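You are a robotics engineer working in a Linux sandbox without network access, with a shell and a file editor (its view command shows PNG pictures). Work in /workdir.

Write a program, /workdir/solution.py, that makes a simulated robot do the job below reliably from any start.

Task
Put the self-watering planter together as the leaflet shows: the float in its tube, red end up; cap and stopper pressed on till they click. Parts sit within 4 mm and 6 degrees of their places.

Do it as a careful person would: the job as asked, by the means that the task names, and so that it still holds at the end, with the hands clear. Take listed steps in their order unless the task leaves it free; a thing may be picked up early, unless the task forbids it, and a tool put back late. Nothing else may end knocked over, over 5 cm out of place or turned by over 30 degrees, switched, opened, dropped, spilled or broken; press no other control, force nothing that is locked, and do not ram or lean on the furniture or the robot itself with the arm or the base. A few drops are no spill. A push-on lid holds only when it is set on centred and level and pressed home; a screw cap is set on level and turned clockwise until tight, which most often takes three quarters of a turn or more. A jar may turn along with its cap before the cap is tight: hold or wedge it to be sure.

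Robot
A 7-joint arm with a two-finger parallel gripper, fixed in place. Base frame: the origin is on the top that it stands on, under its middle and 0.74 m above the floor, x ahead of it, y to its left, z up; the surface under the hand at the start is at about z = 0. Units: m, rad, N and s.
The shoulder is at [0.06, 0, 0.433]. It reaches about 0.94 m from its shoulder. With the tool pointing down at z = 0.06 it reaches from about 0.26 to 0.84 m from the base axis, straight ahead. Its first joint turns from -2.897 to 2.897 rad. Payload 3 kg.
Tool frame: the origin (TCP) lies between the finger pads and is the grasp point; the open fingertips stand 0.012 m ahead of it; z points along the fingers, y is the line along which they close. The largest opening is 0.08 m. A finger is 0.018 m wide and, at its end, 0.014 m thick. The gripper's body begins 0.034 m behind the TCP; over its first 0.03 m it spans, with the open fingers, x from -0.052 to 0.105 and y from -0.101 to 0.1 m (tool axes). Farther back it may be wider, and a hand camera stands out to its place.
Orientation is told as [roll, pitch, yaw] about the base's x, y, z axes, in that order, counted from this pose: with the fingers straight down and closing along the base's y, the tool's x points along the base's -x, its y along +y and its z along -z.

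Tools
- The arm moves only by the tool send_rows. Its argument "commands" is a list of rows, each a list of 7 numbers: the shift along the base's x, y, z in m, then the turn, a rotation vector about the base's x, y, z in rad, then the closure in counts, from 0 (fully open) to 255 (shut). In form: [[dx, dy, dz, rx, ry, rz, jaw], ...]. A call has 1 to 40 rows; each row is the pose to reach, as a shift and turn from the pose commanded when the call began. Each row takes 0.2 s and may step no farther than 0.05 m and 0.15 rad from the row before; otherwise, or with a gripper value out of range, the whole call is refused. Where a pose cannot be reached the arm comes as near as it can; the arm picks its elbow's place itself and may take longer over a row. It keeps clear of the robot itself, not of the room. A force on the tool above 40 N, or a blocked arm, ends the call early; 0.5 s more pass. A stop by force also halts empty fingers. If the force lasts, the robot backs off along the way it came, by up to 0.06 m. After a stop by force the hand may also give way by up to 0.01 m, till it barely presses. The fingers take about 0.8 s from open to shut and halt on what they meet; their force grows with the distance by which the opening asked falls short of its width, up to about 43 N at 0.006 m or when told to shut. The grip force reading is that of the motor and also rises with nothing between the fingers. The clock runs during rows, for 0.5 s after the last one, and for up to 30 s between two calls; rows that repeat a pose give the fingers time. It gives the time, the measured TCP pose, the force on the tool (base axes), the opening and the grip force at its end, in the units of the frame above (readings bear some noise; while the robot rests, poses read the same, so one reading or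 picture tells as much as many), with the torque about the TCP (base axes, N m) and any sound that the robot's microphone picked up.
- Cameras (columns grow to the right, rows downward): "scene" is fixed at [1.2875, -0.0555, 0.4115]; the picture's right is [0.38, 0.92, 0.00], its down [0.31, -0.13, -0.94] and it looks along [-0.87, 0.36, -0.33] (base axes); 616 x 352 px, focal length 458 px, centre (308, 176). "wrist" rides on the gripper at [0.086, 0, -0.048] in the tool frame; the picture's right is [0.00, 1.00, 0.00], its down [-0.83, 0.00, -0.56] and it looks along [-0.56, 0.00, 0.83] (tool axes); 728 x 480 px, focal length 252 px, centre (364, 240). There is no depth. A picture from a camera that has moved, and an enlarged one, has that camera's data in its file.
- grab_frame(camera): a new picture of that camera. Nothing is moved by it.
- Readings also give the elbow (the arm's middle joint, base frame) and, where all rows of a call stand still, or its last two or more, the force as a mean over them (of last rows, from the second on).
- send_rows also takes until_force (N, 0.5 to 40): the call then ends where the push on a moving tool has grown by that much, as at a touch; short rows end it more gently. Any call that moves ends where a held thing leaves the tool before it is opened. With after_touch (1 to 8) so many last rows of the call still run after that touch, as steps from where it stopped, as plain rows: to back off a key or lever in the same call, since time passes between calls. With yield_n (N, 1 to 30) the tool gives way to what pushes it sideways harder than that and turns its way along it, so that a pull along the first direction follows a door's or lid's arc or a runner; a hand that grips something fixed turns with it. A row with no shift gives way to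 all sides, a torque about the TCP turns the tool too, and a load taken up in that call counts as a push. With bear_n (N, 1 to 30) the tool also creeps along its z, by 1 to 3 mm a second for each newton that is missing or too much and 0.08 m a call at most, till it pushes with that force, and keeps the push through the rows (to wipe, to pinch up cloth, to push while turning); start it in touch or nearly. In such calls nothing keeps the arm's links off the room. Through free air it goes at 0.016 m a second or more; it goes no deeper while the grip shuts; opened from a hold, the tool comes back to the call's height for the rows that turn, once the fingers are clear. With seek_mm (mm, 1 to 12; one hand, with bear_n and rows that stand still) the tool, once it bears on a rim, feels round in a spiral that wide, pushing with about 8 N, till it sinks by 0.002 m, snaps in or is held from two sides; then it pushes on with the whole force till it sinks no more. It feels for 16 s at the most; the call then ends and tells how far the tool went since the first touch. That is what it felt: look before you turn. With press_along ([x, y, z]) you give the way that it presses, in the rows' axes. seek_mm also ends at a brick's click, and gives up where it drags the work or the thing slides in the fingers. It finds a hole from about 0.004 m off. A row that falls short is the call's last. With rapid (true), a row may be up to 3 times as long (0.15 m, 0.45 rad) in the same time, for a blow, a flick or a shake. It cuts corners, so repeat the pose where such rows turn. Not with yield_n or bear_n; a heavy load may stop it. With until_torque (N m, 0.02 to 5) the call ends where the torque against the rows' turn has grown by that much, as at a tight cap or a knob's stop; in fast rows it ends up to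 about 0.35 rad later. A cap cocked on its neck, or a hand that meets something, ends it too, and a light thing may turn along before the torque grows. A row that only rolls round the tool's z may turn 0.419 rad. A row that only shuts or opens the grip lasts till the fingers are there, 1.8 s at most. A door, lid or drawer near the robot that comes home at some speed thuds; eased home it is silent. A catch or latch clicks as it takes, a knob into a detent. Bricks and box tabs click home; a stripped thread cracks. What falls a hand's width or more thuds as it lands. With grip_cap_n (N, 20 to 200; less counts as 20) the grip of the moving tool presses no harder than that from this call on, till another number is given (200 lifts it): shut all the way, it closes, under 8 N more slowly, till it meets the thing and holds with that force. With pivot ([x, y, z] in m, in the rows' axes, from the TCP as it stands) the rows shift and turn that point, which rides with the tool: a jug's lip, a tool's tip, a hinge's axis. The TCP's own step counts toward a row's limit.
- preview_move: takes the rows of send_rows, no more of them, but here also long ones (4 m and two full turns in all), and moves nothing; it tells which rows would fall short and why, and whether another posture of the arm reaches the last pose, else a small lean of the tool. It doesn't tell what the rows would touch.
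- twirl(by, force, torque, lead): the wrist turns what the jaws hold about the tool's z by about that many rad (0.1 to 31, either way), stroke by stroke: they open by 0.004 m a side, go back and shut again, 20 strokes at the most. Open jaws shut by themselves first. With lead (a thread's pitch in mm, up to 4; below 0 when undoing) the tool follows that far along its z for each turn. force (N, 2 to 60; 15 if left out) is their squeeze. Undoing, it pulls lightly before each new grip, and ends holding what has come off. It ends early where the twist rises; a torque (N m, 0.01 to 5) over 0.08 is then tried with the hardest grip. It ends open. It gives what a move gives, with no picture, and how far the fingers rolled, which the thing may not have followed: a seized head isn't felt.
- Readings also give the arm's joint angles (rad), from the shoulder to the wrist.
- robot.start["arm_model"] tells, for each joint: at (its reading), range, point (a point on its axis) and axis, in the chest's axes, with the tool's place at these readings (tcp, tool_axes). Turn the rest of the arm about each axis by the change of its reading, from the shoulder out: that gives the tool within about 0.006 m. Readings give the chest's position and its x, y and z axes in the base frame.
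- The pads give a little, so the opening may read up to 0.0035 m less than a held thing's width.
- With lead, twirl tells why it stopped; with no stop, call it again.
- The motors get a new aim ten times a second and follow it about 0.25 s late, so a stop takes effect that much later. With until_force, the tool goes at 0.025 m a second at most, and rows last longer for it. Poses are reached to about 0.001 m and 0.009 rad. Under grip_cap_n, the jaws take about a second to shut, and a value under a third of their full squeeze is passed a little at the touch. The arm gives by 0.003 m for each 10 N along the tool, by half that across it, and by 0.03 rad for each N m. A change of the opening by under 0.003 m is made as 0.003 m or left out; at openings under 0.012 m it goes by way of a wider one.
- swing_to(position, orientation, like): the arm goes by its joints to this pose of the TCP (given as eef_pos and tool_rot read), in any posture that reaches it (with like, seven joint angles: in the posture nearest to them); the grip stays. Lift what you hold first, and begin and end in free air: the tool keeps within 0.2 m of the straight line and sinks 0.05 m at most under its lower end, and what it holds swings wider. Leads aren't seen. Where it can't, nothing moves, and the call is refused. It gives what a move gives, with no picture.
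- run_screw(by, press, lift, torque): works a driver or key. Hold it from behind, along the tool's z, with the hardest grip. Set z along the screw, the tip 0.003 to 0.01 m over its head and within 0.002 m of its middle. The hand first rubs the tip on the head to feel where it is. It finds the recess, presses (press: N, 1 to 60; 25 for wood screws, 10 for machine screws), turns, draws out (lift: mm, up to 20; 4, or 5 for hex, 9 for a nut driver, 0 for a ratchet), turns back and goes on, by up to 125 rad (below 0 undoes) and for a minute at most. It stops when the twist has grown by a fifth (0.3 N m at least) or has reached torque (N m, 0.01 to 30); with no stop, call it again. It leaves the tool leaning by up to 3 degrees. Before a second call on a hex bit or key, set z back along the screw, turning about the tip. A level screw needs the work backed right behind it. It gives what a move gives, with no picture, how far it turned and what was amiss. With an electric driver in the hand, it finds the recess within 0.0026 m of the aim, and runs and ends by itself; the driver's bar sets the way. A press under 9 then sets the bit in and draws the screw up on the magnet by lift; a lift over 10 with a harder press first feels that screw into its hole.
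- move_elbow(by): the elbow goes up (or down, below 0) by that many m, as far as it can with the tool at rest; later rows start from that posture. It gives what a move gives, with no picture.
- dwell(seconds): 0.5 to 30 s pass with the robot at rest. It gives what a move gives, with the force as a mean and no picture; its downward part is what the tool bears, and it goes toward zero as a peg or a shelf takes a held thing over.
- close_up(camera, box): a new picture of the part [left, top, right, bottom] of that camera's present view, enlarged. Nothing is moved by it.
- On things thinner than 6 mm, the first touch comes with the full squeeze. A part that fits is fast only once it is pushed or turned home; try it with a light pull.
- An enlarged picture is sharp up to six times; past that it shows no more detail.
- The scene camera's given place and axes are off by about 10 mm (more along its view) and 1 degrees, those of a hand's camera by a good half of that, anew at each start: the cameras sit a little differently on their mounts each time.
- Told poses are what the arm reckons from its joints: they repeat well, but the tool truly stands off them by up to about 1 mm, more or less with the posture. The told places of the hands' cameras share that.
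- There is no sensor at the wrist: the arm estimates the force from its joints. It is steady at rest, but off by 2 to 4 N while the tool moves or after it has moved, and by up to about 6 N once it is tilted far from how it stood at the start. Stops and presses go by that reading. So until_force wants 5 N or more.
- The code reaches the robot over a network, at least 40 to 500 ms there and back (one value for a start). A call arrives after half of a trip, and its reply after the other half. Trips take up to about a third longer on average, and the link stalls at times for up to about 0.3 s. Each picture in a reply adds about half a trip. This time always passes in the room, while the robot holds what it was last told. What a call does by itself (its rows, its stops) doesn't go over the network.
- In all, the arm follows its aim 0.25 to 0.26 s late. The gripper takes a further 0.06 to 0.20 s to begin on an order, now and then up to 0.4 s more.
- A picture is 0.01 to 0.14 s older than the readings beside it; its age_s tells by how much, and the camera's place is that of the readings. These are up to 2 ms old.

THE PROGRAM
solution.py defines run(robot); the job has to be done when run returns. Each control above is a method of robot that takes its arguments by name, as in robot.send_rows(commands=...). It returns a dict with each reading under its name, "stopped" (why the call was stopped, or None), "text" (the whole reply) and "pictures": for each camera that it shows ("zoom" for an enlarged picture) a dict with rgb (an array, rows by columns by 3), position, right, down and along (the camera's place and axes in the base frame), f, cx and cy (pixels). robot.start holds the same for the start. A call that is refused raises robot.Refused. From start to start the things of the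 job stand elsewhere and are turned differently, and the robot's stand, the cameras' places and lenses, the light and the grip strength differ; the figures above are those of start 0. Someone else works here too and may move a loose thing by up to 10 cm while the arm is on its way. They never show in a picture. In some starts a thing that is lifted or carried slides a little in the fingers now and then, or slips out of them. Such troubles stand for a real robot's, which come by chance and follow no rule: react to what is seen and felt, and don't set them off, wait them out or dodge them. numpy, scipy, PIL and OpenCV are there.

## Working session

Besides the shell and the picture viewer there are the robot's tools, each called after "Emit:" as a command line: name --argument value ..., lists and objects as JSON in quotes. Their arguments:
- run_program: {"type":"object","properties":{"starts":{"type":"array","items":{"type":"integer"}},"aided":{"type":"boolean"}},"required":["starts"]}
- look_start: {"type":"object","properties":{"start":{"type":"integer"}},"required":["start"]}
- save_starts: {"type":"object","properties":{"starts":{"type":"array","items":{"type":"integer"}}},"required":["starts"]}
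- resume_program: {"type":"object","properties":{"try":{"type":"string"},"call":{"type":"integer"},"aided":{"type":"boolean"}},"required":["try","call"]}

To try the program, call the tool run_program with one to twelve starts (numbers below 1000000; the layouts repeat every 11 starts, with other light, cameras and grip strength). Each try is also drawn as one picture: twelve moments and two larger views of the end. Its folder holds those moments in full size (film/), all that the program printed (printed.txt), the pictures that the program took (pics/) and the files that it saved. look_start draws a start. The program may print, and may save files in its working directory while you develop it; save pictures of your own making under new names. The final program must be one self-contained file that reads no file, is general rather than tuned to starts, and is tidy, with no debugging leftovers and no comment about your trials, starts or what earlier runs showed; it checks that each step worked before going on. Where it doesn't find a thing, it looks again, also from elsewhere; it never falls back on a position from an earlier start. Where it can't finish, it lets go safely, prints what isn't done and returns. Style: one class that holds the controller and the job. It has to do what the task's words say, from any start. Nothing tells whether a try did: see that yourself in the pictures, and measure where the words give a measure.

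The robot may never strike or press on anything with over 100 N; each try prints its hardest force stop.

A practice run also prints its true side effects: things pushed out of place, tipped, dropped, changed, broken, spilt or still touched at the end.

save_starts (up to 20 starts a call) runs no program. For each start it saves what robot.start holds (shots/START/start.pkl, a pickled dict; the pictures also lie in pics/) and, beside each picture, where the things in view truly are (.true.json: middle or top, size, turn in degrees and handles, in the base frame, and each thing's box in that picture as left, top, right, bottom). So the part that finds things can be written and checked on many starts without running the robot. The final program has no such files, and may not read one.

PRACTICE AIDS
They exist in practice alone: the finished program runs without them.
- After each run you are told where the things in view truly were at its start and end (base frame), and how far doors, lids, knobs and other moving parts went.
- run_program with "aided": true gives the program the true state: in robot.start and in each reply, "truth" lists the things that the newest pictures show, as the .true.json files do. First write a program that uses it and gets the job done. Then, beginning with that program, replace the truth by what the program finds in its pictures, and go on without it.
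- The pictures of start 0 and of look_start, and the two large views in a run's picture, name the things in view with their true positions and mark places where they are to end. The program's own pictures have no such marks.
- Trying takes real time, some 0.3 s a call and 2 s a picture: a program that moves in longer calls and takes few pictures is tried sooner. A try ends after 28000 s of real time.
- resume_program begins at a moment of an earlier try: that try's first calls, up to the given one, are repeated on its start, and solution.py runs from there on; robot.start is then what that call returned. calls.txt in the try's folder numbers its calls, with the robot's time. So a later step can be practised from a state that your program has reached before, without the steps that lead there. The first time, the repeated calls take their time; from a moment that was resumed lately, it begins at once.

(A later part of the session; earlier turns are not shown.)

```bash
cd /workdir; cat src/a_geometry.py src/b_parts.py
```

```text
"""Assembles the self-watering planter in the order of its leaflet.

The wrist camera finds every part by fitting its outline; grasps and paths are
chosen against a model of the hand and of what stands around. Every step is
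checked, and repeated from a new look where it did not work.
"""
import heapq
import itertools
from types import SimpleNamespace

import cv2
import numpy as np
from scipy.spatial import cKDTree
from scipy.spatial.transform import Rotation

UP = np.array([0.0, 0.0, 1.0])


# ---------------------------------------------------------------- geometry

def turn(rotvec):
    return Rotation.from_rotvec(rotvec).as_matrix()


def frame(position=(0, 0, 0), axes=None):
    out = np.eye(4)
    out[:3, 3] = position
    if axes is not None:
        out[:3, :3] = axes
    return out


def upright(x, y, z, yaw=0.0):
    return frame((x, y, z), turn(yaw * UP))


def apply(place, points):
    return np.asarray(points) @ place[:3, :3].T + place[:3, 3]


def local(place, points):
    return (np.asarray(points) - place[:3, 3]) @ place[:3, :3]


def heading(place):
    return np.arctan2(place[1, 0], place[0, 0])


def tilt(place):
    return np.arccos(np.clip(place[2, 2], -1, 1))


def wrap(angle, period=2 * np.pi):
    return (angle + period / 2) % period - period / 2


def norm(vectors):
    return np.linalg.norm(vectors, axis=-1)


def ramp(value, start, end):
    return np.clip((value - start) / (end - start), 0, 1)


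def ring(radius, z, x=0.0, count=36):
    angle = np.arange(count) * 2 * np.pi / count
    return np.stack([x + radius * np.cos(angle), radius * np.sin(angle), np.full(count, z)], 1)


def lathe(*profile):
    return np.vstack([ring(radius, z) for radius, z in profile])


def rounded_rectangle(length, width, radius, z):
    points = ring(radius, z, count=24) @ turn(UP * np.pi / 24).T
    points[:, :2] += np.sign(points[:, :2]) * [length / 2 - radius, width / 2 - radius]
    return points


def box(x, y, z):
    """A box from its three ranges, as [middle, half size]."""
    ranges = np.array([x, y, z], float)
    return np.stack([ranges.mean(1), np.ptp(ranges, axis=1) / 2])


def corners(boxes):
    signs = np.array(list(itertools.product((-1, 1), repeat=3)))
    return (boxes[:, None, 0] + signs * boxes[:, None, 1]).reshape(-1, 3)


def box_skin(block, step=0.005):
    """Points on the faces of a box."""
    lines = [np.linspace(-half, half, int(2 * half / step) + 2) for half in block[1]]
    points = np.stack(np.meshgrid(*lines), -1).reshape(-1, 3)
    return block[0] + points[(abs(points) > block[1] - 1e-9).any(1)]


def balls(points, radius):
    return np.c_[points, np.full(len(points), radius)]


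def round_skin(*profile, step=0.005):
    """Points on the surface that a profile of (radius, z) sweeps."""
    rings = []
    for a, b in itertools.pairwise(np.array(profile, float)):
        for radius, z in np.linspace(a, b, int(norm(b - a) / step) + 2):
            rings.append(ring(radius, z, count=int(2 * np.pi * radius / step) + 1))
    return np.vstack(rings)


def best_first(starts, judge, budget):
    """Paths over a lattice, each as the states of its cells, in the order of the rank of their ends.

    judge(cell, path so far) gives (rank, state), or None where the cell is barred.
    """
    queue, seen, cells, path = [], set(), starts, []
    while len(seen) < budget:
        for cell in set(cells) - seen:
            seen.add(cell)
            verdict = judge(np.array(cell), path)
            if verdict:
                heapq.heappush(queue, (verdict[0] + 0.002 * len(path), cell, [*path, verdict[1]]))
        if not queue:
            return
        _, cell, path = heapq.heappop(queue)
        yield path
        cells = [tuple(cell + side * step) for side in (-1, 1) for step in np.eye(len(cell), dtype=int)]


# ---------------------------------------------------------------- the robot
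# A pose of the hand is (x, y, z, yaw, lean, roll). Its yaw is not wrapped, so it also tells how far the wrist is wound.
# A lean above 0 raises the camera's side of the hand.

SHOULDER = np.array([0.06, 0.0, 0.433])
UPPER_ARM, FOREARM, LINK_RADIUS = 0.327, 0.393, 0.07
WRIST_WIND = (-2.077, 3.648)
SHELF_FRONT, SHELF_LEVEL, WALL = 0.1, 0.58, 0.36
FINGERS_DOWN = np.diag([-1.0, 1.0, -1.0])
MOUNTING_PLATE = box((-0.2, 0.148), (-0.135, 0.2145), (0.066, 0.1))
POLE = box((-0.19, -0.14), (0.147, 0.197), (0.1, 0.7))
ROBOT_SKIN = np.vstack([box_skin(MOUNTING_PLATE, 0.008),
                        round_skin((0.045, 0.1), (0.045, 0.112), (0.025, 0.112), (0.025, 0.7), step=0.012) + POLE[0] * [1, 1, 0],
                        round_skin((0.13, 0), (0.13, 0.066), step=0.01),
                        round_skin((0.1, 0.1), (0.1, 0.35), (0.13, 0.38), (0.13, 0.55), step=0.02) + SHOULDER * [1, 1, 0]])


def tool_frame(pose):
    return frame(pose[:3], Rotation.from_euler('ZYX', pose[3:]).as_matrix() @ FINGERS_DOWN)


def azimuth(point):
    return np.arctan2(point[1] - SHOULDER[1], point[0] - SHOULDER[0])


def pose_of(tool, yaw=None):
    """The pose of a tool frame, with the yaw nearest to the given one, or else to the middle of the wrist's range."""
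    pose = np.r_[tool[:3, 3], Rotation.from_matrix(tool[:3, :3] @ FINGERS_DOWN).as_euler('ZYX')]
    yaw = azimuth(apply(tool, -0.207 * UP)) + np.mean(WRIST_WIND) if yaw is None else yaw
    pose[3] = yaw + wrap(pose[3] - yaw)
    return pose


def shifted(pose, shift):
    return pose + np.r_[shift, 0, 0, 0]


def arm_joints(pose):
    """Where the flange, the wrist and the elbow stand for a pose, with the elbow up."""
    tool = tool_frame(pose)
    flange = apply(tool, -0.207 * UP)
    outward = (flange - SHOULDER) * [1, 1, 0]
    across = outward - (outward @ tool[:3, 2]) * tool[:3, 2]
    wrist = flange - 0.088 * across / norm(across)
    span = norm(wrist - SHOULDER)
    bend = np.arccos(np.clip((span ** 2 + UPPER_ARM ** 2 - FOREARM ** 2) / (2 * span * UPPER_ARM), -1, 1))
    rise = np.arcsin((wrist - SHOULDER)[2] / span) + bend
    return flange, wrist, SHOULDER + UPPER_ARM * (np.cos(rise) * outward / norm(outward) + np.sin(rise) * UP)


def strain(pose, row):
    """A rough measure of how awkward a pose is for the arm: 0 at ease, above 1 out of bounds.

    row is the frame of the line of work, with y away from the robot: the wall behind it may carry shelves.
    """
    flange, wrist, elbow = arm_joints(pose)
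    stretch, wind = norm(wrist - SHOULDER), pose[3] - azimuth(flange)
    past_pole = abs(azimuth(wrist) - 0.1 * np.sign(azimuth(wrist)))
    links = local(row, np.vstack([flange, np.linspace(wrist, elbow, 5)])) + LINK_RADIUS
    shelved = np.maximum(np.minimum(links[:, 1] - SHELF_FRONT, links[:, 2] - SHELF_LEVEL), links[:, 1] - WALL).max()
    return max(0, (stretch - 0.66) / 0.054, (0.27 - stretch) / 0.06, (past_pole - 1.75) / 0.35, 1 + shelved / 0.02,
               (WRIST_WIND[0] + 0.5 - wind) / 0.55, (wind - WRIST_WIND[1] + 0.5) / 0.55)


def finger_boxes(gap):
    """Both fingers, from the tips back, and last the palm."""
    half = gap / 2
    sections = [(0.009, 0.0, 0.015, -0.0095, 0.012), (0.0105, 0.002, 0.020, -0.021, -0.0095),
                (0.0105, 0.005, 0.026, -0.034, -0.021)]
    fingers = [box((-x, x), sorted((side * (half + inner), side * (half + outer))), (back, front))
               for x, inner, outer, back, front in sections for side in (-1, 1)]
    return np.array([*fingers, box((-0.021, 0.021), (-0.102, 0.102), (-0.05, -0.034))])


def hand_bodies(gap, camera):
    """The hand as (frame, boxes) in the tool's frame."""
    housing = [box((-0.026, 0.026), (-0.102, 0.102), (-0.07, -0.05)),
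               box((-0.032, 0.032), (-0.102, 0.102), (-0.105, -0.07)),
               box((-0.053, -0.02), (-0.017, 0.017), (-0.085, -0.043)),
               box((-0.045, 0.045), (-0.088, 0.045), (-0.15, -0.105)),
               box((-0.06, 0.06), (-0.06, 0.06), (-0.27, -0.15))]
    return [(np.eye(4), np.vstack([finger_boxes(gap), housing])),
            (camera, np.array([box((-0.017, 0.017), (-0.017, 0.017), (-0.03, 0.002))])),
            (frame((0.06, 0, -0.08), turn([0, -0.58, 0])), np.array([box((-0.04, 0.04), (-0.012, 0.012), (-0.01, 0.01))]))]


def clearance(pose, bodies, obstacles, enough=0.02, floor=True):
    """The least distance of bodies that ride on the tool from the table and from obstacles (x, y, z, radius)."""
    tool, least = tool_frame(pose), enough
    for place, boxes in bodies:
        ends = corners(boxes)
        if floor:
            least = min(least, apply(tool @ place, ends)[:, 2].min())
        points = local(tool @ place, obstacles[:, :3])
        near = ((points > ends.min(0) - 2 * enough) & (points < ends.max(0) + 2 * enough)).all(1)
        if near.any():
            beyond = abs(points[near, None] - boxes[:, 0]) - boxes[:, 1]
            distance = norm(np.maximum(beyond, 0)) + np.minimum(beyond.max(-1), 0)
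            least = min(least, (distance.min(1) - obstacles[near, 3]).min())
    return least


def spread(poses, step, angle):
    """The poses along straight legs through the given ones, the first left out."""
    out = []
    for a, b in itertools.pairwise(poses):
        count = np.ceil(max(norm(b[:3] - a[:3]) / step, abs(b[3:] - a[3:]).sum() / angle, 1))
        out.extend(np.linspace(a, b, int(count) + 1)[1:])
    return out


def sweep(start, goal):
    """Poses that lead from one pose to another round the robot's column."""
    ends = np.array([[azimuth(pose), norm((pose - np.r_[SHOULDER, 0, 0, 0])[:2]), *pose[2:]] for pose in (start, goal)])
    count = int(max(abs(ends[1] - ends[0]) / [0.3, 9, 9, 0.9, 9, 9])) + 2
    return [np.r_[SHOULDER[:2] + radius * np.array([np.cos(angle), np.sin(angle)]), rest]
            for angle, radius, *rest in np.linspace(*ends, count)]


def eased(pose, straighten):
    """A pose like this one at an easy distance from the robot, where the hand can turn freely."""
    outward = pose[:2] - SHOULDER[:2]
    radius = np.clip(norm(outward), 0.36, 0.6)
    return np.r_[SHOULDER[:2] + outward * radius / norm(outward), pose[2:4], pose[4:] * (not straighten)]


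# ---------------------------------------------------------------- the parts
# A part's own frame has its origin under the middle of its foot.

BASKET_HOLES = (0.056, -0.056)
GAUGE_HOLE = 0.108
RACK = box((-0.113, -0.01), (-0.065, -0.025), (0.009, 0.035))
TUBE_SOCKET = np.array([-0.09, -0.045, 0.009])


def shape(name, solids, holes=(), symmetry=0.0, sunk=False):
    """How a part looks: convex solids with their colours, and the rims of holes through the first of them.

    symmetry is the turn about z after which it looks the same (0: round); walls hide the near edges of a sunk one.
    """
    points = np.vstack([solid for solid, _ in solids])
    return SimpleNamespace(name=name, solids=solids, holes=holes, symmetry=symmetry, sunk=sunk, colour=solids[0][1],
                           size=np.ptp(solids[0][0], axis=0), middle=points[:, 2].max() / 2 * UP)


def part(looks, skin, seated=None, sure=0.7, width=None, stances=(), astray=(), low_level=None):
    """A part: how it looks, loose and seated, points on its skin, and the support that makes a find of it sure.

    width is what the pads hold; stances are the hand's (cost, lean, level of the fingertips over the foot).
    astray are other looks that it has away from the board; at low_level it can be taken as well when it lies.
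    """
    low, high = skin.min(0), skin.max(0)
    shares = [(1, 1, 1)] if looks.symmetry else [(1, 0.38, 1), (0.75, 0.75, 1), (0.38, 1, 1)]
    bounds = np.array([[low + high, (high - low) * share] for share in shares]) / 2
    return SimpleNamespace(**vars(looks), skin=skin, bounds=bounds, seated=seated or looks, sure=sure, width=width,
                           stances=stances, astray=astray, low_level=low_level)


def gentle(level):
    leans = (0.0, -0.12, 0.12, -0.22, 0.22, -0.32, 0.32, -0.42, 0.42, 0.55, -0.5, 0.68)
    return [(0.15 * rank, lean, level) for rank, lean in enumerate(leans)]


def make_parts():
    walls = box_skin(box((-0.135, 0.135), (-0.05, 0.05), (0.02, 0.07)), 0.004)
    walls = np.vstack([walls[(abs(walls[:, :2]) > [0.134, 0.049]).any(1)], walls * [0.963, 0.9, 1]])
    walls = walls[(abs(walls[:, :2]) > [0.129, 0.044]).any(1) & (walls[:, 2] > 0.03)]
    trough = part(shape('trough', [(np.vstack([rounded_rectangle(0.264, 0.097, 0.011, 0.001),
                                               rounded_rectangle(0.2698, 0.098, 0.011, 0.0685),
                                               rounded_rectangle(0.267, 0.095, 0.01, 0.07)]), 'teal')],
                        symmetry=np.pi), walls, sure=0.6)

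    board_top = box_skin(box((-0.135, 0.135), (-0.08, 0.08), (0.009, 0.009)), 0.008)
    board = part(shape('board', [(np.vstack([rounded_rectangle(0.27, 0.16, 0.001, z) for z in (0, 0.009)]), 'wood')],
                       symmetry=np.pi),
                 np.vstack([board_top, box_skin(RACK)]), sure=0.5)

    plate = [(np.vstack([rounded_rectangle(0.2553, 0.0853, 0.007, z) for z in (0, 0.005)]), 'clay'),
             (lathe((0.0152, 0.005), (0.0152, 0.024)), 'clay')]
    bores = list(zip((*BASKET_HOLES, GAUGE_HOLE), (0.025, 0.025, 0.0123)))
    holes = [(ring(radius, 0, x), ring(radius, 0.005, x)) for x, radius in bores]
    top = box_skin(box((-0.128, 0.128), (-0.043, 0.043), (0.005, 0.005)))
    for x, radius in bores:
        top = top[norm(top[:, :2] - [x, 0]) > radius]
    deck = part(shape('deck', plate, holes, 2 * np.pi),
                np.vstack([top, round_skin((0.0152, 0.005), (0.0152, 0.024), (0.011, 0.024))]),
                shape('deck', plate, holes, 2 * np.pi, sunk=True), sure=0.72, width=0.0304, stances=gentle(0.0075))

    head = (lathe((0.0143, 0.009), (0.0153, 0.01), (0.0153, 0.0228), (0.0141, 0.024)), 'blue')
    stopper = part(shape('stopper', [head, (lathe((0.0096, 0), (0.0096, 0.009)), 'blue')]),
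                   round_skin((0.0096, 0), (0.0153, 0.009), (0.0153, 0.024), (0, 0.024)), shape('stopper', [head]),
                   sure=0.7, width=0.0306, stances=gentle(0.0105))

    collar = (lathe((0.0155, 0.0535), (0.0155, 0.0585)), 'smoke')
    tube = part(shape('tube', [collar, (lathe((0.01125, 0), (0.01125, 0.104)), 'clear')]),
                np.vstack([round_skin((0.01125, 0), (0.01125, 0.104)), ring(0.0155, 0.056)]),
                shape('tube', [collar, (lathe((0.01125, 0.0585), (0.01125, 0.104)), 'clear')]),
                sure=0.62, width=0.0225, stances=gentle(0.079), low_level=0.012,
                astray=[shape('tube', [(lathe((0.01125, 0), (0.01125, 0.104)), 'glass'), (collar[0], 'grey')])])

    knob = (lathe((0.005, 0.0685), (0.006, 0.0695), (0.006, 0.086), (0.0045, 0.088)), 'red')
    float_ = part(shape('float', [knob, (lathe((0.002, 0.036), (0.002, 0.0685)), 'red'),
                                  (lathe((0.007, 0), (0.007, 0.035)), 'clear')]),
                  round_skin((0.007, 0), (0.007, 0.036), (0.002, 0.038), (0.002, 0.066), (0.006, 0.0685),
                             (0.006, 0.088), (0, 0.088)),
                  shape('float', [(knob[0], 'pink')]), sure=0.5, width=0.012, stances=gentle(0.072),
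                  low_level=0.006)

    cap = part(shape('cap', [(lathe((0.015, 0), (0.015, 0.013), (0.014, 0.014)), 'green')]),
               round_skin((0.015, 0), (0.015, 0.014), (0, 0.014)), sure=0.7, width=0.03, stances=gentle(0.003))

    rim = (lathe((0.029, 0.035), (0.029, 0.046)), 'black')
    basket = part(shape('basket', [rim, (lathe((0.0188, 0), (0.0223, 0.035)), 'black')]),
                  round_skin((0.0188, 0), (0.0223, 0.035), (0.029, 0.035), (0.029, 0.046), (0.021, 0.046)),
                  shape('basket', [rim]), sure=0.72, width=0.058, stances=gentle(0.038))

    leaves = [(np.reshape(rim_mm, (-1, 3)) / 1000, 'green') for rim_mm in (
        (-0.5, 0, 79, 5.5, 1, 81.5, 11.5, 5.5, 87, 11.5, 11.5, 91, 7.5, 20, 93.5,
         0, 33, 94.5, -5, 23, 94, -10.5, 12.5, 93, -11, 5.5, 87.5, -6.5, 1.5, 83),
        (0, -1.5, 79, -7, -2.5, 81.5, -11, -8, 85.5, -10.5, -14.5, 89, -5.5, -23.5, 90,
         0, -33.5, 91, 5.5, -24, 90, 10, -16.5, 89, 12, -9, 85.5, 9, -3.5, 80.5))]
    leaf = np.vstack([ring(share, 0, count=20) * [0.013, 0.018, 0] + [0, 0.018, 0] for share in (1, 0.5)])
    leaf[:, 2] = np.interp(leaf[:, 1], (0, 0.006, 0.0125, 0.036), (0.077, 0.0855, 0.09, 0.093))
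    crown = ((0.0186, 0.042), (0.0182, 0.051), (0.0165, 0.053))
    seedling = part(shape('seedling', [(lathe((0.0134, 0), (0.0144, 0.001), *crown), 'soil')] + leaves, symmetry=np.pi),
                    np.vstack([round_skin((0.0144, 0), *crown, (0.002, 0.053), (0.002, 0.078)), leaf, leaf * [1, -1, 1]]),
                    shape('seedling', [(lathe(*crown), 'soil')] + leaves, symmetry=np.pi),
                    sure=0.55, width=0.0365,
                    stances=((0, 0.8, 0.041), (0.15, 0.87, 0.041), (0.3, 0.73, 0.041), (1, 0.66, 0.043), (9, 0.0, 0.0485)),
                    low_level=0.015)
    return trough, board, deck, stopper, tube, float_, cap, basket, seedling


TROUGH, BOARD, DECK, STOPPER, TUBE, FLOAT, CAP, BASKET, SEEDLING = make_parts()
PAD_CORNER = np.array([0.009, 0.049, 0.01])
OPEN_PADS = shape('pads', [((PAD_CORNER - [[0, 0, 0], [0, 0.007, 0], [0, 0.007, 0.015], [0, 0, 0.015]]) * [1, side, 1],
                            'rubber') for side in (-1, 1)])


def motion(kind, before, after):
    """The least motion that takes a part from one place to another, as far as its looks tell."""
    flips = (0, np.pi) if kind.symmetry == np.pi else (0,)
    return max((after @ upright(0, 0, 0, flip) @ np.linalg.inv(before) for flip in flips), key=np.trace)


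def laid(kind, angle):
    """A part on the ground, turned about its y, with its middle over the origin."""
    axes = turn([0, angle, 0])
    return frame(np.r_[-(axes @ kind.skin.mean(0))[:2], -(kind.skin @ axes[2]).min()], axes)


def on_side(kind, side=1):
    return min((laid(kind, side * angle) for angle in np.arange(1.2, 1.9, 0.02)),
               key=lambda place: apply(place, kind.skin.mean(0))[2])


def standing(looks):
    """The ways in which a part may stand, as far as its first solid tells them apart."""
    oblong = looks.size[0] > 1.2 * looks.size[1]
    return [upright(0, 0, 0, yaw) for yaw in (np.arange(24) * np.pi / 24 if oblong else [0])]


def fallen(kind):
    """The other ways in which a part may come to lie, by their kind: on its side and upside down."""
    if kind is DECK:
        return []
    side = on_side(kind)
    sides = [[upright(0, 0, 0, yaw) @ side for yaw in half + np.arange(12) * np.pi / 12] for half in (0, np.pi)]
    return sides + [[laid(kind, np.pi)]] * (kind in (STOPPER, BASKET))


def grips(kind, place, ground):
    """(cost, tool frame, the part's frame) of each way to have a part between the pads."""
    spins, stances = np.arange(48) * np.pi / 24, kind.stances
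    if tilt(place) > 0.3:
        levels = enumerate(filter(None, (kind.stances[0][2], kind.low_level)))
        stances = [(0.6 * abs(lean) + rank, lean, level) for rank, level in levels for lean in np.arange(-3.1, 3.15, 0.1)]
        if tilt(place) < 2.8:
            spins = np.arctan2(place[2, 1], place[2, 0]) + np.array([0, np.pi])
    for (cost, lean, level), spin in itertools.product(stances, spins):
        height = level + max(0.012 * np.cos(lean) + 0.009 * abs(np.sin(lean)), 0.006)
        spun = place @ upright(0, 0, 0, spin)
        tool = spun @ tool_frame(np.array([0.003 * (kind is SEEDLING) * np.sin(lean), 0, height, 0, lean, 0]))
        tool[2, 3] += max(0, ground + 0.002 - apply(tool, corners(finger_boxes(kind.width)[:2]))[:, 2].min())
        if tool[2, 2] < -0.6:
            yield cost, tool, place if kind.symmetry else spun


FINGERTIPS = np.vstack([box_skin(block, 0.002) for block in finger_boxes(0.08)[:2]])


def hooked(x, y, *angles):
    """The pose in which the open hand, turned by these angles, dips its lower fingertip into a hole of the lying deck."""
    points = apply(tool_frame(np.r_[0, 0, 0, angles]), FINGERTIPS)
    low = points[:, 2].min()
    dipped = points[points[:, 2] < low + 0.004, :2]
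    return np.r_[[x, y] - (dipped.min(0) + dipped.max(0)) / 2, 0.0012 - low, angles]


def towed(place, hole, to):
    """Where the lying deck trails to when its hole at that x is dragged a short way, to a point."""
    shift = np.r_[to - apply(place, [hole, 0, 0])[:2], 0]
    swing = hole * (place[:3, 1] @ shift) / (0.07 ** 2 + hole ** 2)
    return frame(shift) @ place @ upright(hole, 0, 0, swing) @ frame((-hole, 0, 0))
```

```bash
cd /workdir; cat src/c_vision.py
```

```text
# ---------------------------------------------------------------- vision

# How much a pixel looks like a colour, from its log(red/green), log(blue/green) and brightness.
COLOURS = {
    'teal': lambda r, b, v: ramp(r, -0.04, -0.2) * ramp(b, 0.33, 0.22) * ramp(b, -0.3, -0.18),
    'clay': lambda r, b, v: ramp(r + 0.35 * b, 0.05, 0.12) * ramp(r - b, 0.25, 0.5) * ramp(r, 0.85, 0.7),
    'wood': lambda r, b, v: ramp(r - b, 0.08, 0.2) * ramp(r, 0.3, 0.24) * ramp(r, -0.04, 0.02),
    'blue': lambda r, b, v: ramp(r, -0.2, -0.45) * ramp(b, 0.15, 0.3),
    'green': lambda r, b, v: ramp(r, -0.04, -0.16) * ramp(b, -0.1, -0.24),
    'red': lambda r, b, v: ramp(r, 0.5, 0.9),
    'pink': lambda r, b, v: ramp(r + b, 0.08, 0.25),
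    'black': lambda r, b, v: ramp(v, 85, 45) * ramp(abs(r - b), 0.45, 0.2) * ramp(abs(r), 0.3, 0.15),
    'rubber': lambda r, b, v: ramp(v, 110, 70),
    'soil': lambda r, b, v: ramp(r + 0.35 * b, 0.09, 0.17) * ramp(r + b, -0.32, -0.16) * ramp(v, 115, 75),
    'glass': lambda r, b, v: ramp(r, -0.22, -0.15) * ramp(v, 45, 70),
    'smoke': lambda r, b, v: ramp(b - r, -0.2, 0.0) * ramp(b - r, 0.35, 0.22) * ramp(v, 45, 70),
}


def colour_cast(rgb):
    """The gains that make the nearly grey pixels of a picture grey."""
    pixels = rgb[::4, ::4].reshape(-1, 3) + 1.0
    grey = pixels[(np.ptp(pixels, axis=1) < 0.22 * pixels.max(1)) & (pixels.min(1) > 70)]
    return 1 / np.median(grey / grey.mean(1, keepdims=True), axis=0)


def make_view(picture, gains, mount):
    """A picture with its camera; told is the camera's given frame, eye the corrected one."""
    axes = np.stack([picture['right'], picture['down'], picture['along']], 1)
    told = frame(picture['position'], Rotation.from_matrix(axes).as_matrix())
    exposure = np.clip(165 / np.percentile(picture['rgb'][::4, ::4].mean(-1), 85), 1, 2)
    height, width = picture['rgb'].shape[:2]
    return SimpleNamespace(rgb=(picture['rgb'] * gains * exposure).astype(np.float32), told=told, eye=told @ mount,
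                           f=picture['f'], centre=np.array([picture['cx'], picture['cy']]) - 0.5, maps={},
                           grain=np.sqrt(max(1.0, picture['f'] / 252)), depth=np.full((height // 4, width // 4), 9.0))


def screened(view, bodies):
    """The view, knowing what the bodies (frame, boxes) hide from it."""
    rows, columns = view.depth.shape
    directions = rays(view, np.stack(np.meshgrid(np.arange(columns), np.arange(rows)), -1) * 4 + 1.5)
    depth = np.full(view.depth.shape, 9.0)
    for place, boxes in bodies:
        start, along = local(place, view.eye[:3, 3]), directions @ place[:3, :3] + 1e-9
        for middle, half in boxes:
            a, b = (middle - half - start) / along, (middle + half - start) / along
            enter, leave = np.minimum(a, b).max(-1), np.maximum(a, b).min(-1)
            depth = np.minimum(depth, np.where((enter < leave) & (enter > 0), enter, 9.0))
    return SimpleNamespace(**{**vars(view), 'depth': np.minimum(view.depth, cv2.erode(depth, np.ones((3, 3))))})


def rays(view, pixels):
    slope = (pixels - view.centre) / view.f
    return np.concatenate([slope, np.ones_like(slope[..., :1])], -1) @ view.eye[:3, :3].T


def project(view, points):
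    seen = local(view.eye, points)
    return view.centre + view.f * seen[..., :2] / np.maximum(seen[..., 2:], 0.005)


def in_sight(view, points):
    pixels, depth = project(view, points), local(view.eye, points)[..., 2]
    limit = np.array(view.rgb.shape[1::-1])
    cell = (np.clip(pixels, 0, limit - 1) // 4).astype(int)
    inside = ((pixels > 5) & (pixels < limit - 6)).all(-1)
    return inside & (depth > 0.02) & (depth < view.depth[cell[..., 1], cell[..., 0]])


def sample(image, pixels):
    flat = pixels.reshape(-1, 2).astype(np.float32)
    padded = np.resize(flat, (len(flat) // 1024 + 1, 1024, 2))
    values = cv2.remap(image, padded, None, cv2.INTER_LINEAR, borderMode=cv2.BORDER_REPLICATE)
    return values.reshape(-1, *image.shape[2:])[:len(flat)].reshape(*pixels.shape[:-1], *image.shape[2:])


def likeness(view, colour):
    if not view.maps:
        smooth = cv2.GaussianBlur(view.rgb, (0, 0), 0.6 * view.grain)
        log = np.log(smooth + 6)
        view.maps['tones'] = log[..., 0] - log[..., 1], log[..., 2] - log[..., 1], smooth.mean(-1)
    if colour not in view.maps:
        view.maps[colour] = COLOURS[colour](*view.maps['tones']).astype(np.float32)
        if colour == 'glass':
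            like = view.maps[colour] * tint(view.maps['tones'][0], min(0.07 * view.f / view.eye[2, 3], 200))
            view.maps[colour] = cv2.morphologyEx(like, cv2.MORPH_OPEN, cv2.getStructuringElement(cv2.MORPH_ELLIPSE, (7, 7)))
    return view.maps[colour]


def tint(redness, window):
    """How much less red each pixel is than its surroundings, as behind clear plastic."""
    around = cv2.medianBlur(np.clip(128 + 300 * redness, 0, 255).astype(np.uint8), int(window) | 1)
    return ramp((around - 128.0) / 300 - redness, 0.01, 0.055).astype(np.float32)


def blinded(view, colours, things):
    """The view, blind to these colours where they belong to the things, given as (looks, place)."""
    for looks, place in things:
        for solid, colour in looks.solids:
            if colour in colours:
                hull = cv2.convexHull(project(view, apply(place, solid)).round().astype(np.int32))
                cv2.polylines(cv2.fillConvexPoly(likeness(view, colour), hull, 0), [hull], True, 0, 3)
    return view


def polygon_sides(polygon):
    """Length and outward normal of each side."""
    sides = np.roll(polygon, -1, 0) - polygon
    lengths = norm(sides) + 1e-9
    normals = sides[:, ::-1] * [1, -1] / lengths[:, None]
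    return lengths, normals * np.sign(((polygon - polygon.mean(0)) * normals).sum())


def within(polygon, pixels):
    return ((pixels[:, None] - polygon) * polygon_sides(polygon)[1]).sum(-1).max(1) < 0.5


def outline(view, looks, place, count=140):
    """A silhouette as far as it is in sight: its points, their outward normals in the picture and their colours."""
    loops = []
    for solid, colour in looks.solids:
        points = apply(place, solid)
        hull = cv2.convexHull(project(view, points).astype(np.float32), returnPoints=False)[:, 0]
        loops.append((points[hull], colour, None))
    covers = [project(view, loop[0]) for loop in loops]
    for rims in looks.holes:
        for rim, other in (rims, rims[::-1]):
            loops.append((apply(place, rim), looks.colour, project(view, apply(place, other))))
    spacing = sum(polygon_sides(cover)[0].sum() for cover in covers) / count
    out = []
    for index, (loop, colour, opening) in enumerate(loops):
        lengths, normals = polygon_sides(project(view, loop))
        ends = np.cumsum(lengths)
        along = np.arange(spacing / 2, ends[-1], spacing)
        side = np.searchsorted(ends, along)
        share = ((ends[side] - along) / lengths[side])[:, None]
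        points, normals = loop[side] * share + np.roll(loop, -1, 0)[side] * (1 - share), normals[side]
        pixels, keep = project(view, points), np.ones(len(side), bool)
        for other, cover in enumerate(covers):
            if other != (index if opening is None else 0) and loops[other][1] not in ('clear', 'glass'):
                keep &= ~within(cover, pixels)
        if opening is not None:
            keep, normals = keep & within(opening, pixels), -normals
        if looks.sunk and index == 0:
            keep &= ((project(view, points + 0.007 * UP) - pixels) * normals).sum(1) > 0
        out.append((points[keep], normals[keep], np.full(keep.sum(), colour)))
    points, normals, colours = (np.concatenate(column) for column in zip(*out))
    seen = in_sight(view, points)
    return SimpleNamespace(points=points[seen], normals=normals[seen], colours=colours[seen],
                           share=seen.sum() / max(len(seen), 1))


def find_edges(view, line, reach):
    """How far (pixels) the picture's edge lies from each point of an outline, up to reach (m); nan where none shows."""
    unit = view.grain / 2
    steps = int(max(reach * view.f / np.median(local(view.eye, line.points)[:, 2]) / unit, 3)) + 6
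    offsets = np.arange(-steps, steps + 1) * unit
    pixels = project(view, line.points)[:, None] + offsets[:, None] * line.normals[:, None]
    sideways = 3 * unit * line.normals[:, None, ::-1] * [1, -1]
    profile = sum(sample(view.rgb, pixels + k * sideways) for k in (-1, 0, 1)) / 3
    slope = norm(profile[:, 8:-4] - profile[:, 4:-8])
    change = np.ones_like(slope)
    for colour in set(line.colours) & COLOURS.keys():
        like = sample(likeness(view, colour), pixels[line.colours == colour])
        change[line.colours == colour] = (like[:, :-12] + like[:, 2:-10] - like[:, 12:] - like[:, 10:-2]) / 2
    offsets = offsets[6:-6]
    peak = np.zeros(slope.shape, bool)
    peak[:, 1:-1] = (slope[:, 1:-1] >= slope[:, :-2]) & (slope[:, 1:-1] > slope[:, 2:])
    merit = (peak & (change > 0.3) & (slope > 7)) * change * np.sqrt(slope) * (1 - 0.5 * abs(offsets) / offsets[-1])
    rows, best = np.arange(len(slope)), np.clip(merit.argmax(1), 1, len(offsets) - 2)
    before, at, after = (slope[rows, best + k] for k in (-1, 0, 1))
    fine = 0.5 * (before - after) / np.minimum(before - 2 * at + after, -1e-6)
    return np.where(merit.max(1) > 0, offsets[best] + unit * fine, np.nan)


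def support(view, looks, place):
    """The share of a silhouette that the picture bears out; it counts less where little of it is in sight."""
    line = outline(view, looks, place)
    own = line.colours != 'clear'
    if own.sum() < 12:
        return 0.0
    slack = max(view.grain, 0.001 * view.f / local(view.eye, place[:3, 3])[2])
    return np.mean(abs(find_edges(view, line, 0.0012)[own]) < slack) * min(1, line.share / 0.6)


def edge_terms(view, looks, place, reach):
    """Misfits of an outline, the points they belong to, and how a shift of each point changes its misfit."""
    line = outline(view, looks, place)
    if len(line.points) < 10:
        return np.zeros(0), np.zeros((0, 3)), np.zeros((0, 3))
    misfit = find_edges(view, line, reach)
    found = np.isfinite(misfit)
    seen, normals = local(view.eye, line.points[found]), line.normals[found]
    gradient = np.c_[normals, -(normals * seen[:, :2]).sum(1) / seen[:, 2]] * view.f / seen[:, 2:]
    return misfit[found] / view.grain, line.points[found], gradient @ view.eye[:3, :3].T / view.grain


def motion_terms(points, gradient, pivot):
    gradient = gradient @ pivot[:3, :3]
    return np.c_[gradient, np.cross(local(pivot, points), gradient)]


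def nudged(place, pivot, step):
    return pivot @ frame(step[:3], turn(step[3:])) @ np.linalg.inv(pivot) @ place


def robust_step(terms, misfit, give, moved, scale):
    """One reweighted least-squares step; give is how far each unknown is expected to stray from where it began."""
    terms, step = terms * give, np.zeros(len(give))
    for _ in range(5):
        weighted = terms.T / (1 + ((misfit - terms @ step) / scale) ** 2)
        step = np.linalg.solve(weighted @ terms + np.eye(len(give)), weighted @ misfit - moved / (give + 1e-12))
    return step * give


def align(views, looks, place, give, reach=0.004, pivot=None):
    """Moves a silhouette onto the edges in the views, by shifts and turns in the pivot's frame."""
    pivot = upright(*apply(place, looks.middle)) if pivot is None else pivot
    if looks.name != 'seedling':
        return pulled(views, looks, place, give, reach, pivot)
    fits = (pulled(views, looks, place @ upright(0, 0, 0, flip), give, reach, pivot) for flip in (0, np.pi))
    return max(fits, key=lambda fit: sum(support(view, looks, fit) for view in views))


def pulled(views, looks, place, give, reach, pivot):
    give, moved = np.array(give, float), np.zeros(6)
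    for share in (1, 0.7, 0.4, 0.2, 0.1):
        terms = [edge_terms(view, looks, place, reach * share) for view in views]
        misfit, points, gradient = map(np.concatenate, zip(*terms))
        if len(misfit) > 10:
            step = robust_step(motion_terms(points, gradient, pivot), misfit, give, moved,
                               max(0.4, np.median(abs(misfit))))
            place, moved = nudged(place, pivot, step), moved + step
    return place


def contrast(view, looks, place, shifts=np.zeros((1, 3)), colours=None):
    """How much more a silhouette has its colours inside than outside, for each shift of it."""
    line = outline(view, looks, place, 60)
    margin = 0.8 * search_step(looks) * line.normals @ view.eye[:3, :2].T
    total, seen = np.zeros(len(shifts)), np.zeros(len(shifts))
    for colour in set(line.colours) & (colours or COLOURS.keys()):
        like, own = likeness(view, colour), line.colours == colour
        points = shifts[:, None] + line.points[own]
        step = sample(like, project(view, points - margin[own])) - sample(like, project(view, points + margin[own]))
        visible = in_sight(view, points)
        total, seen = total + (step * visible).sum(1), seen + visible.sum(1)
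    return total / np.maximum(seen, max(12, 0.6 * (line.colours == looks.colour).sum() / max(line.share, 0.01)))


def search_step(looks):
    return np.clip(np.sort(looks.size)[1] / 10, 0.002, 0.008)


def matches(view, looks, rests, near, radius):
    """The places whose silhouettes suit the picture's colours best; rests are the ways to lie at x = y = 0."""
    like, step = likeness(view, looks.colour), search_step(looks)
    line = np.arange(-radius, radius + step, step)
    grid = np.stack(np.meshgrid(near[0] + line, near[1] + line, [0.0]), -1).reshape(-1, 3)
    grid = grid[(abs(project(view, grid + rests[0][2, 3] * UP) - view.centre) < 1.3 * view.centre).all(1)]
    core = looks.solids[0][0]
    core = (0.8 * core + 0.2 * core.mean(0))[::len(core) // 12 + 1]
    found = []
    for rest in rests:
        filled = sample(like, project(view, grid[:, None] + apply(rest, core))).mean(1)
        cells = grid[np.argsort(-filled)[:min((filled > 0.4).sum(), 5000)]]
        tiles = np.unique(cells // max(0.08, looks.size[0]), axis=0, return_inverse=True)[1].ravel()
        for tile in np.unique(tiles):
            group = cells[tiles == tile]
            scores = contrast(view, looks, frame(group.mean(0)) @ rest, group - group.mean(0), {looks.colour})
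            found += [(scores[k], frame(group[k]) @ rest) for k in np.argsort(-scores)[:40] if scores[k] > 0.25]
    best = []
    for _, place in sorted(found, key=lambda entry: -entry[0]):
        if len(best) < 5 and all(norm(apply(place, core.mean(0)) - apply(other, core.mean(0))) > 6 * step
                                 for other in best):
            best.append(place)
    return best


def settled(view, looks, place, level):
    """A place moved along the line of sight till its origin is at that level."""
    ray = apply(place, looks.solids[0][0].mean(0)) - view.eye[:3, 3]
    return frame(ray * (level - place[2, 3]) / ray[2]) @ place


def detect(view, looks, rests, near, radius, ground=lambda point: 0.0):
    """(support, place) of whatever resembles a part, the best first; ground gives the level under a point."""
    found = []
    for place in matches(view, looks, [frame(ground(near) * UP) @ rest for rest in rests], near, radius):
        place = settled(view, looks, place, place[2, 3] + ground(place[:3, 3]) - ground(near))
        if looks.symmetry and looks.size[0] < 1.2 * looks.size[1]:
            place = max((place @ upright(0, 0, 0, spin) for spin in np.arange(12) * np.pi / 12),
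                        key=lambda spun: contrast(view, looks, spun)[0])
        give = (0.01, 0.01, 0.008 * (looks.size[0] > 0.1), 0, 0, 0.2 if looks.symmetry or tilt(place) > 0.5 else 0)
        fits = [align([view], looks, place @ upright(0, 0, 0, flip), give, max(0.004, 0.04 * looks.size[0]))
                for flip in ((0, np.pi) if looks.holes else (0,))]
        place = max(fits, key=lambda fit: contrast(view, looks, fit)[0])
        found.append((support(view, looks, place), place))
    return sorted(found, key=lambda entry: -entry[0])


def fill(views, looks, middles, turns):
    """How well a part fills its colours in the views, for many places of its first solid's middle and many turns."""
    total, core = 0, looks.solids[0][0].mean(0)
    for index, (solid, colour) in enumerate(looks.solids):
        if colour in COLOURS:
            skin = solid[::len(solid) // 24 | 1] - solid.mean(0)
            outward = skin / np.maximum(np.ptp(solid, axis=0), 0.01)
            outward *= search_step(looks) / norm(outward)[:, None]
            points = np.vstack([0.5 * skin, skin - 0.7 * outward, skin + 1.5 * outward]) + solid.mean(0) - core
            points = middles[:, None] + points @ turns.as_matrix().transpose(0, 2, 1)
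            weights = np.repeat([0.4, 1, -0.7], len(skin)) / len(skin) * (0.4 if index else 1)
            for view in views:
                total += np.where(in_sight(view, points), sample(likeness(view, colour), project(view, points)), 0.4) @ weights
    return total


def snug(views, looks, place):
    """The place in which a part best fills its colours, at any level and attitude along the first view's line of sight."""
    rng, core, count = np.random.default_rng(0), looks.solids[0][0].mean(0), 1500
    middle, eye = apply(place, core), views[0].eye[:3, 3]
    middles = eye + (middle - eye) * (rng.uniform(0.003, 0.12, (count, 1)) - eye[2]) / (middle - eye)[2]
    turns = Rotation.from_matrix([place[:3, :3]] * count)
    for _ in range(14):
        sizes = 10 ** rng.uniform(-1.5, 0, (2, count, 1)) * (np.arange(count) > 50)[:, None]
        middles = middles + sizes[0] * rng.normal(0, 4 * search_step(looks), (count, 3))
        turns = Rotation.from_rotvec(sizes[1] * rng.normal(0, 0.4 if looks.holes else 2, (count, 3))) * turns
        best = np.resize(np.argsort(-fill(views, looks, middles, turns))[:100], count)
        middles, turns = middles[best], turns[best]
    return frame(middles[0], turns[0].as_matrix()) @ frame(-core)


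def locate(views, looks, hints):
    """(support, place) of a find that is fitted to several views: resting as a hint has it, or else freely."""
    fits = [(0.0, align(views, looks, place, (0.005, 0.005, 0, 0, 0, 0.1 * (looks.symmetry or tilt(place) > 0.5)), 0.006))
            for place in hints]
    free, core = snug(views, looks, hints[0]), frame(looks.solids[0][0].mean(0))
    for flip in (np.zeros(3), np.pi * (UP if looks.holes else np.array([0, 1, 0]))):
        start = free @ core @ frame(axes=turn(flip)) @ np.linalg.inv(core)
        fits.append((0.06, align(views, looks, start, (0.004, 0.004, 0.004, 0.1, 0.1, 0.1), 1.5 * search_step(looks))))
    return max(((np.mean([support(view, looks, place) for view in views]) - handicap, place) for handicap, place in fits),
               key=lambda entry: entry[0])


def pad_terms(view, reach):
    """The misfits of the open pads' tips and outer edges, and how a motion of the camera changes them."""
    bare = SimpleNamespace(**{**vars(view), 'depth': view.depth + 9})
    misfit, points, gradient = edge_terms(bare, OPEN_PADS, view.tool, reach)
    crisp = (abs(local(view.tool, points)) > PAD_CORNER - [-1, 1e-5, 1e-5]).any(1)
    return misfit[crisp], -motion_terms(points, gradient, view.eye)[crisp]


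def calibrate(sightings, mount):
    """Fits the camera's mount to the open fingers and to things, with their places; sightings are (thing, its views)."""
    give = np.concatenate([[0.005] * 3, [0.01] * 3] + [
        [0.01, 0.01, 0.0001, 0, 0, 0.05 if thing.part.symmetry else 0] for thing, _ in sightings])
    moved = np.zeros(len(give))
    for reach in (0.012, 0.008, 0.005, 0.003, 0.002, 0.001, 0.001):
        terms, misfits = [], []
        for index, (thing, views) in enumerate(sightings, 1):
            for view in views:
                view.eye = view.told @ mount
                misfit, points, gradient = edge_terms(view, thing.part, thing.place, reach)
                rows = np.zeros((len(misfit), len(give)))
                rows[:, :6] = -motion_terms(points, gradient, view.eye)
                rows[:, 6 * index:6 * index + 6] = motion_terms(points, gradient, thing.place)
                terms.append(rows)
                misfits.append(misfit)
        for misfit, rows in (pad_terms(view, reach) for view in sightings[0][1]):
            terms.append(np.pad(rows, ((0, 0), (0, len(give) - 6))))
            misfits.append(misfit)
        misfit = np.concatenate(misfits)
        step = robust_step(np.vstack(terms), misfit, give, moved, max(0.5, 1.5 * np.median(abs(misfit))))
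        moved += step
        mount = mount @ frame(step[:3], turn(step[3:6]))
        for (thing, _), own in zip(sightings, step[6:].reshape(-1, 6)):
            thing.place = nudged(thing.place, thing.place, own)
    return mount


def raised_points(first, second):
    """Points of textured things that stand above the table, from two views side by side."""
    greys = [np.clip(view.rgb.mean(-1), 0, 255).astype(np.uint8) for view in (first, second)]
    clear = [cv2.resize((view.depth > 8).astype(np.uint8), greys[0].shape[::-1]) for view in (first, second)]
    sift = cv2.SIFT_create(contrastThreshold=0.015, edgeThreshold=15)
    (spots_a, marks_a), (spots_b, marks_b) = map(sift.detectAndCompute, greys, clear)
    if min(len(spots_a), len(spots_b)) < 2 or norm(second.eye[:3, 3] - first.eye[:3, 3]) < 0.03:
        return np.zeros((0, 3))
    pairs = [a for a, b in cv2.BFMatcher().knnMatch(marks_a, marks_b, k=2) if a.distance < 0.75 * b.distance]
    ray_a = rays(first, np.reshape([spots_a[pair.queryIdx].pt for pair in pairs], (-1, 2)))
    ray_b = rays(second, np.reshape([spots_b[pair.trainIdx].pt for pair in pairs], (-1, 2)))
    base, across = second.eye[:3, 3] - first.eye[:3, 3], np.cross(ray_a, ray_b)
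    depth = (np.cross(base, ray_b) * across).sum(1) / (norm(across) ** 2 + 1e-12)
    miss = abs(across @ base) / (norm(across) + 1e-12)
    points = first.eye[:3, 3] + depth[:, None] * ray_a
    points = points[(depth > 0.1) & (depth < 0.7) & (miss < 0.006 * depth) & (points[:, 2] > 0.02)]
    return points[cKDTree(points).query_ball_point(points, 0.03, return_length=True) > 3]
```

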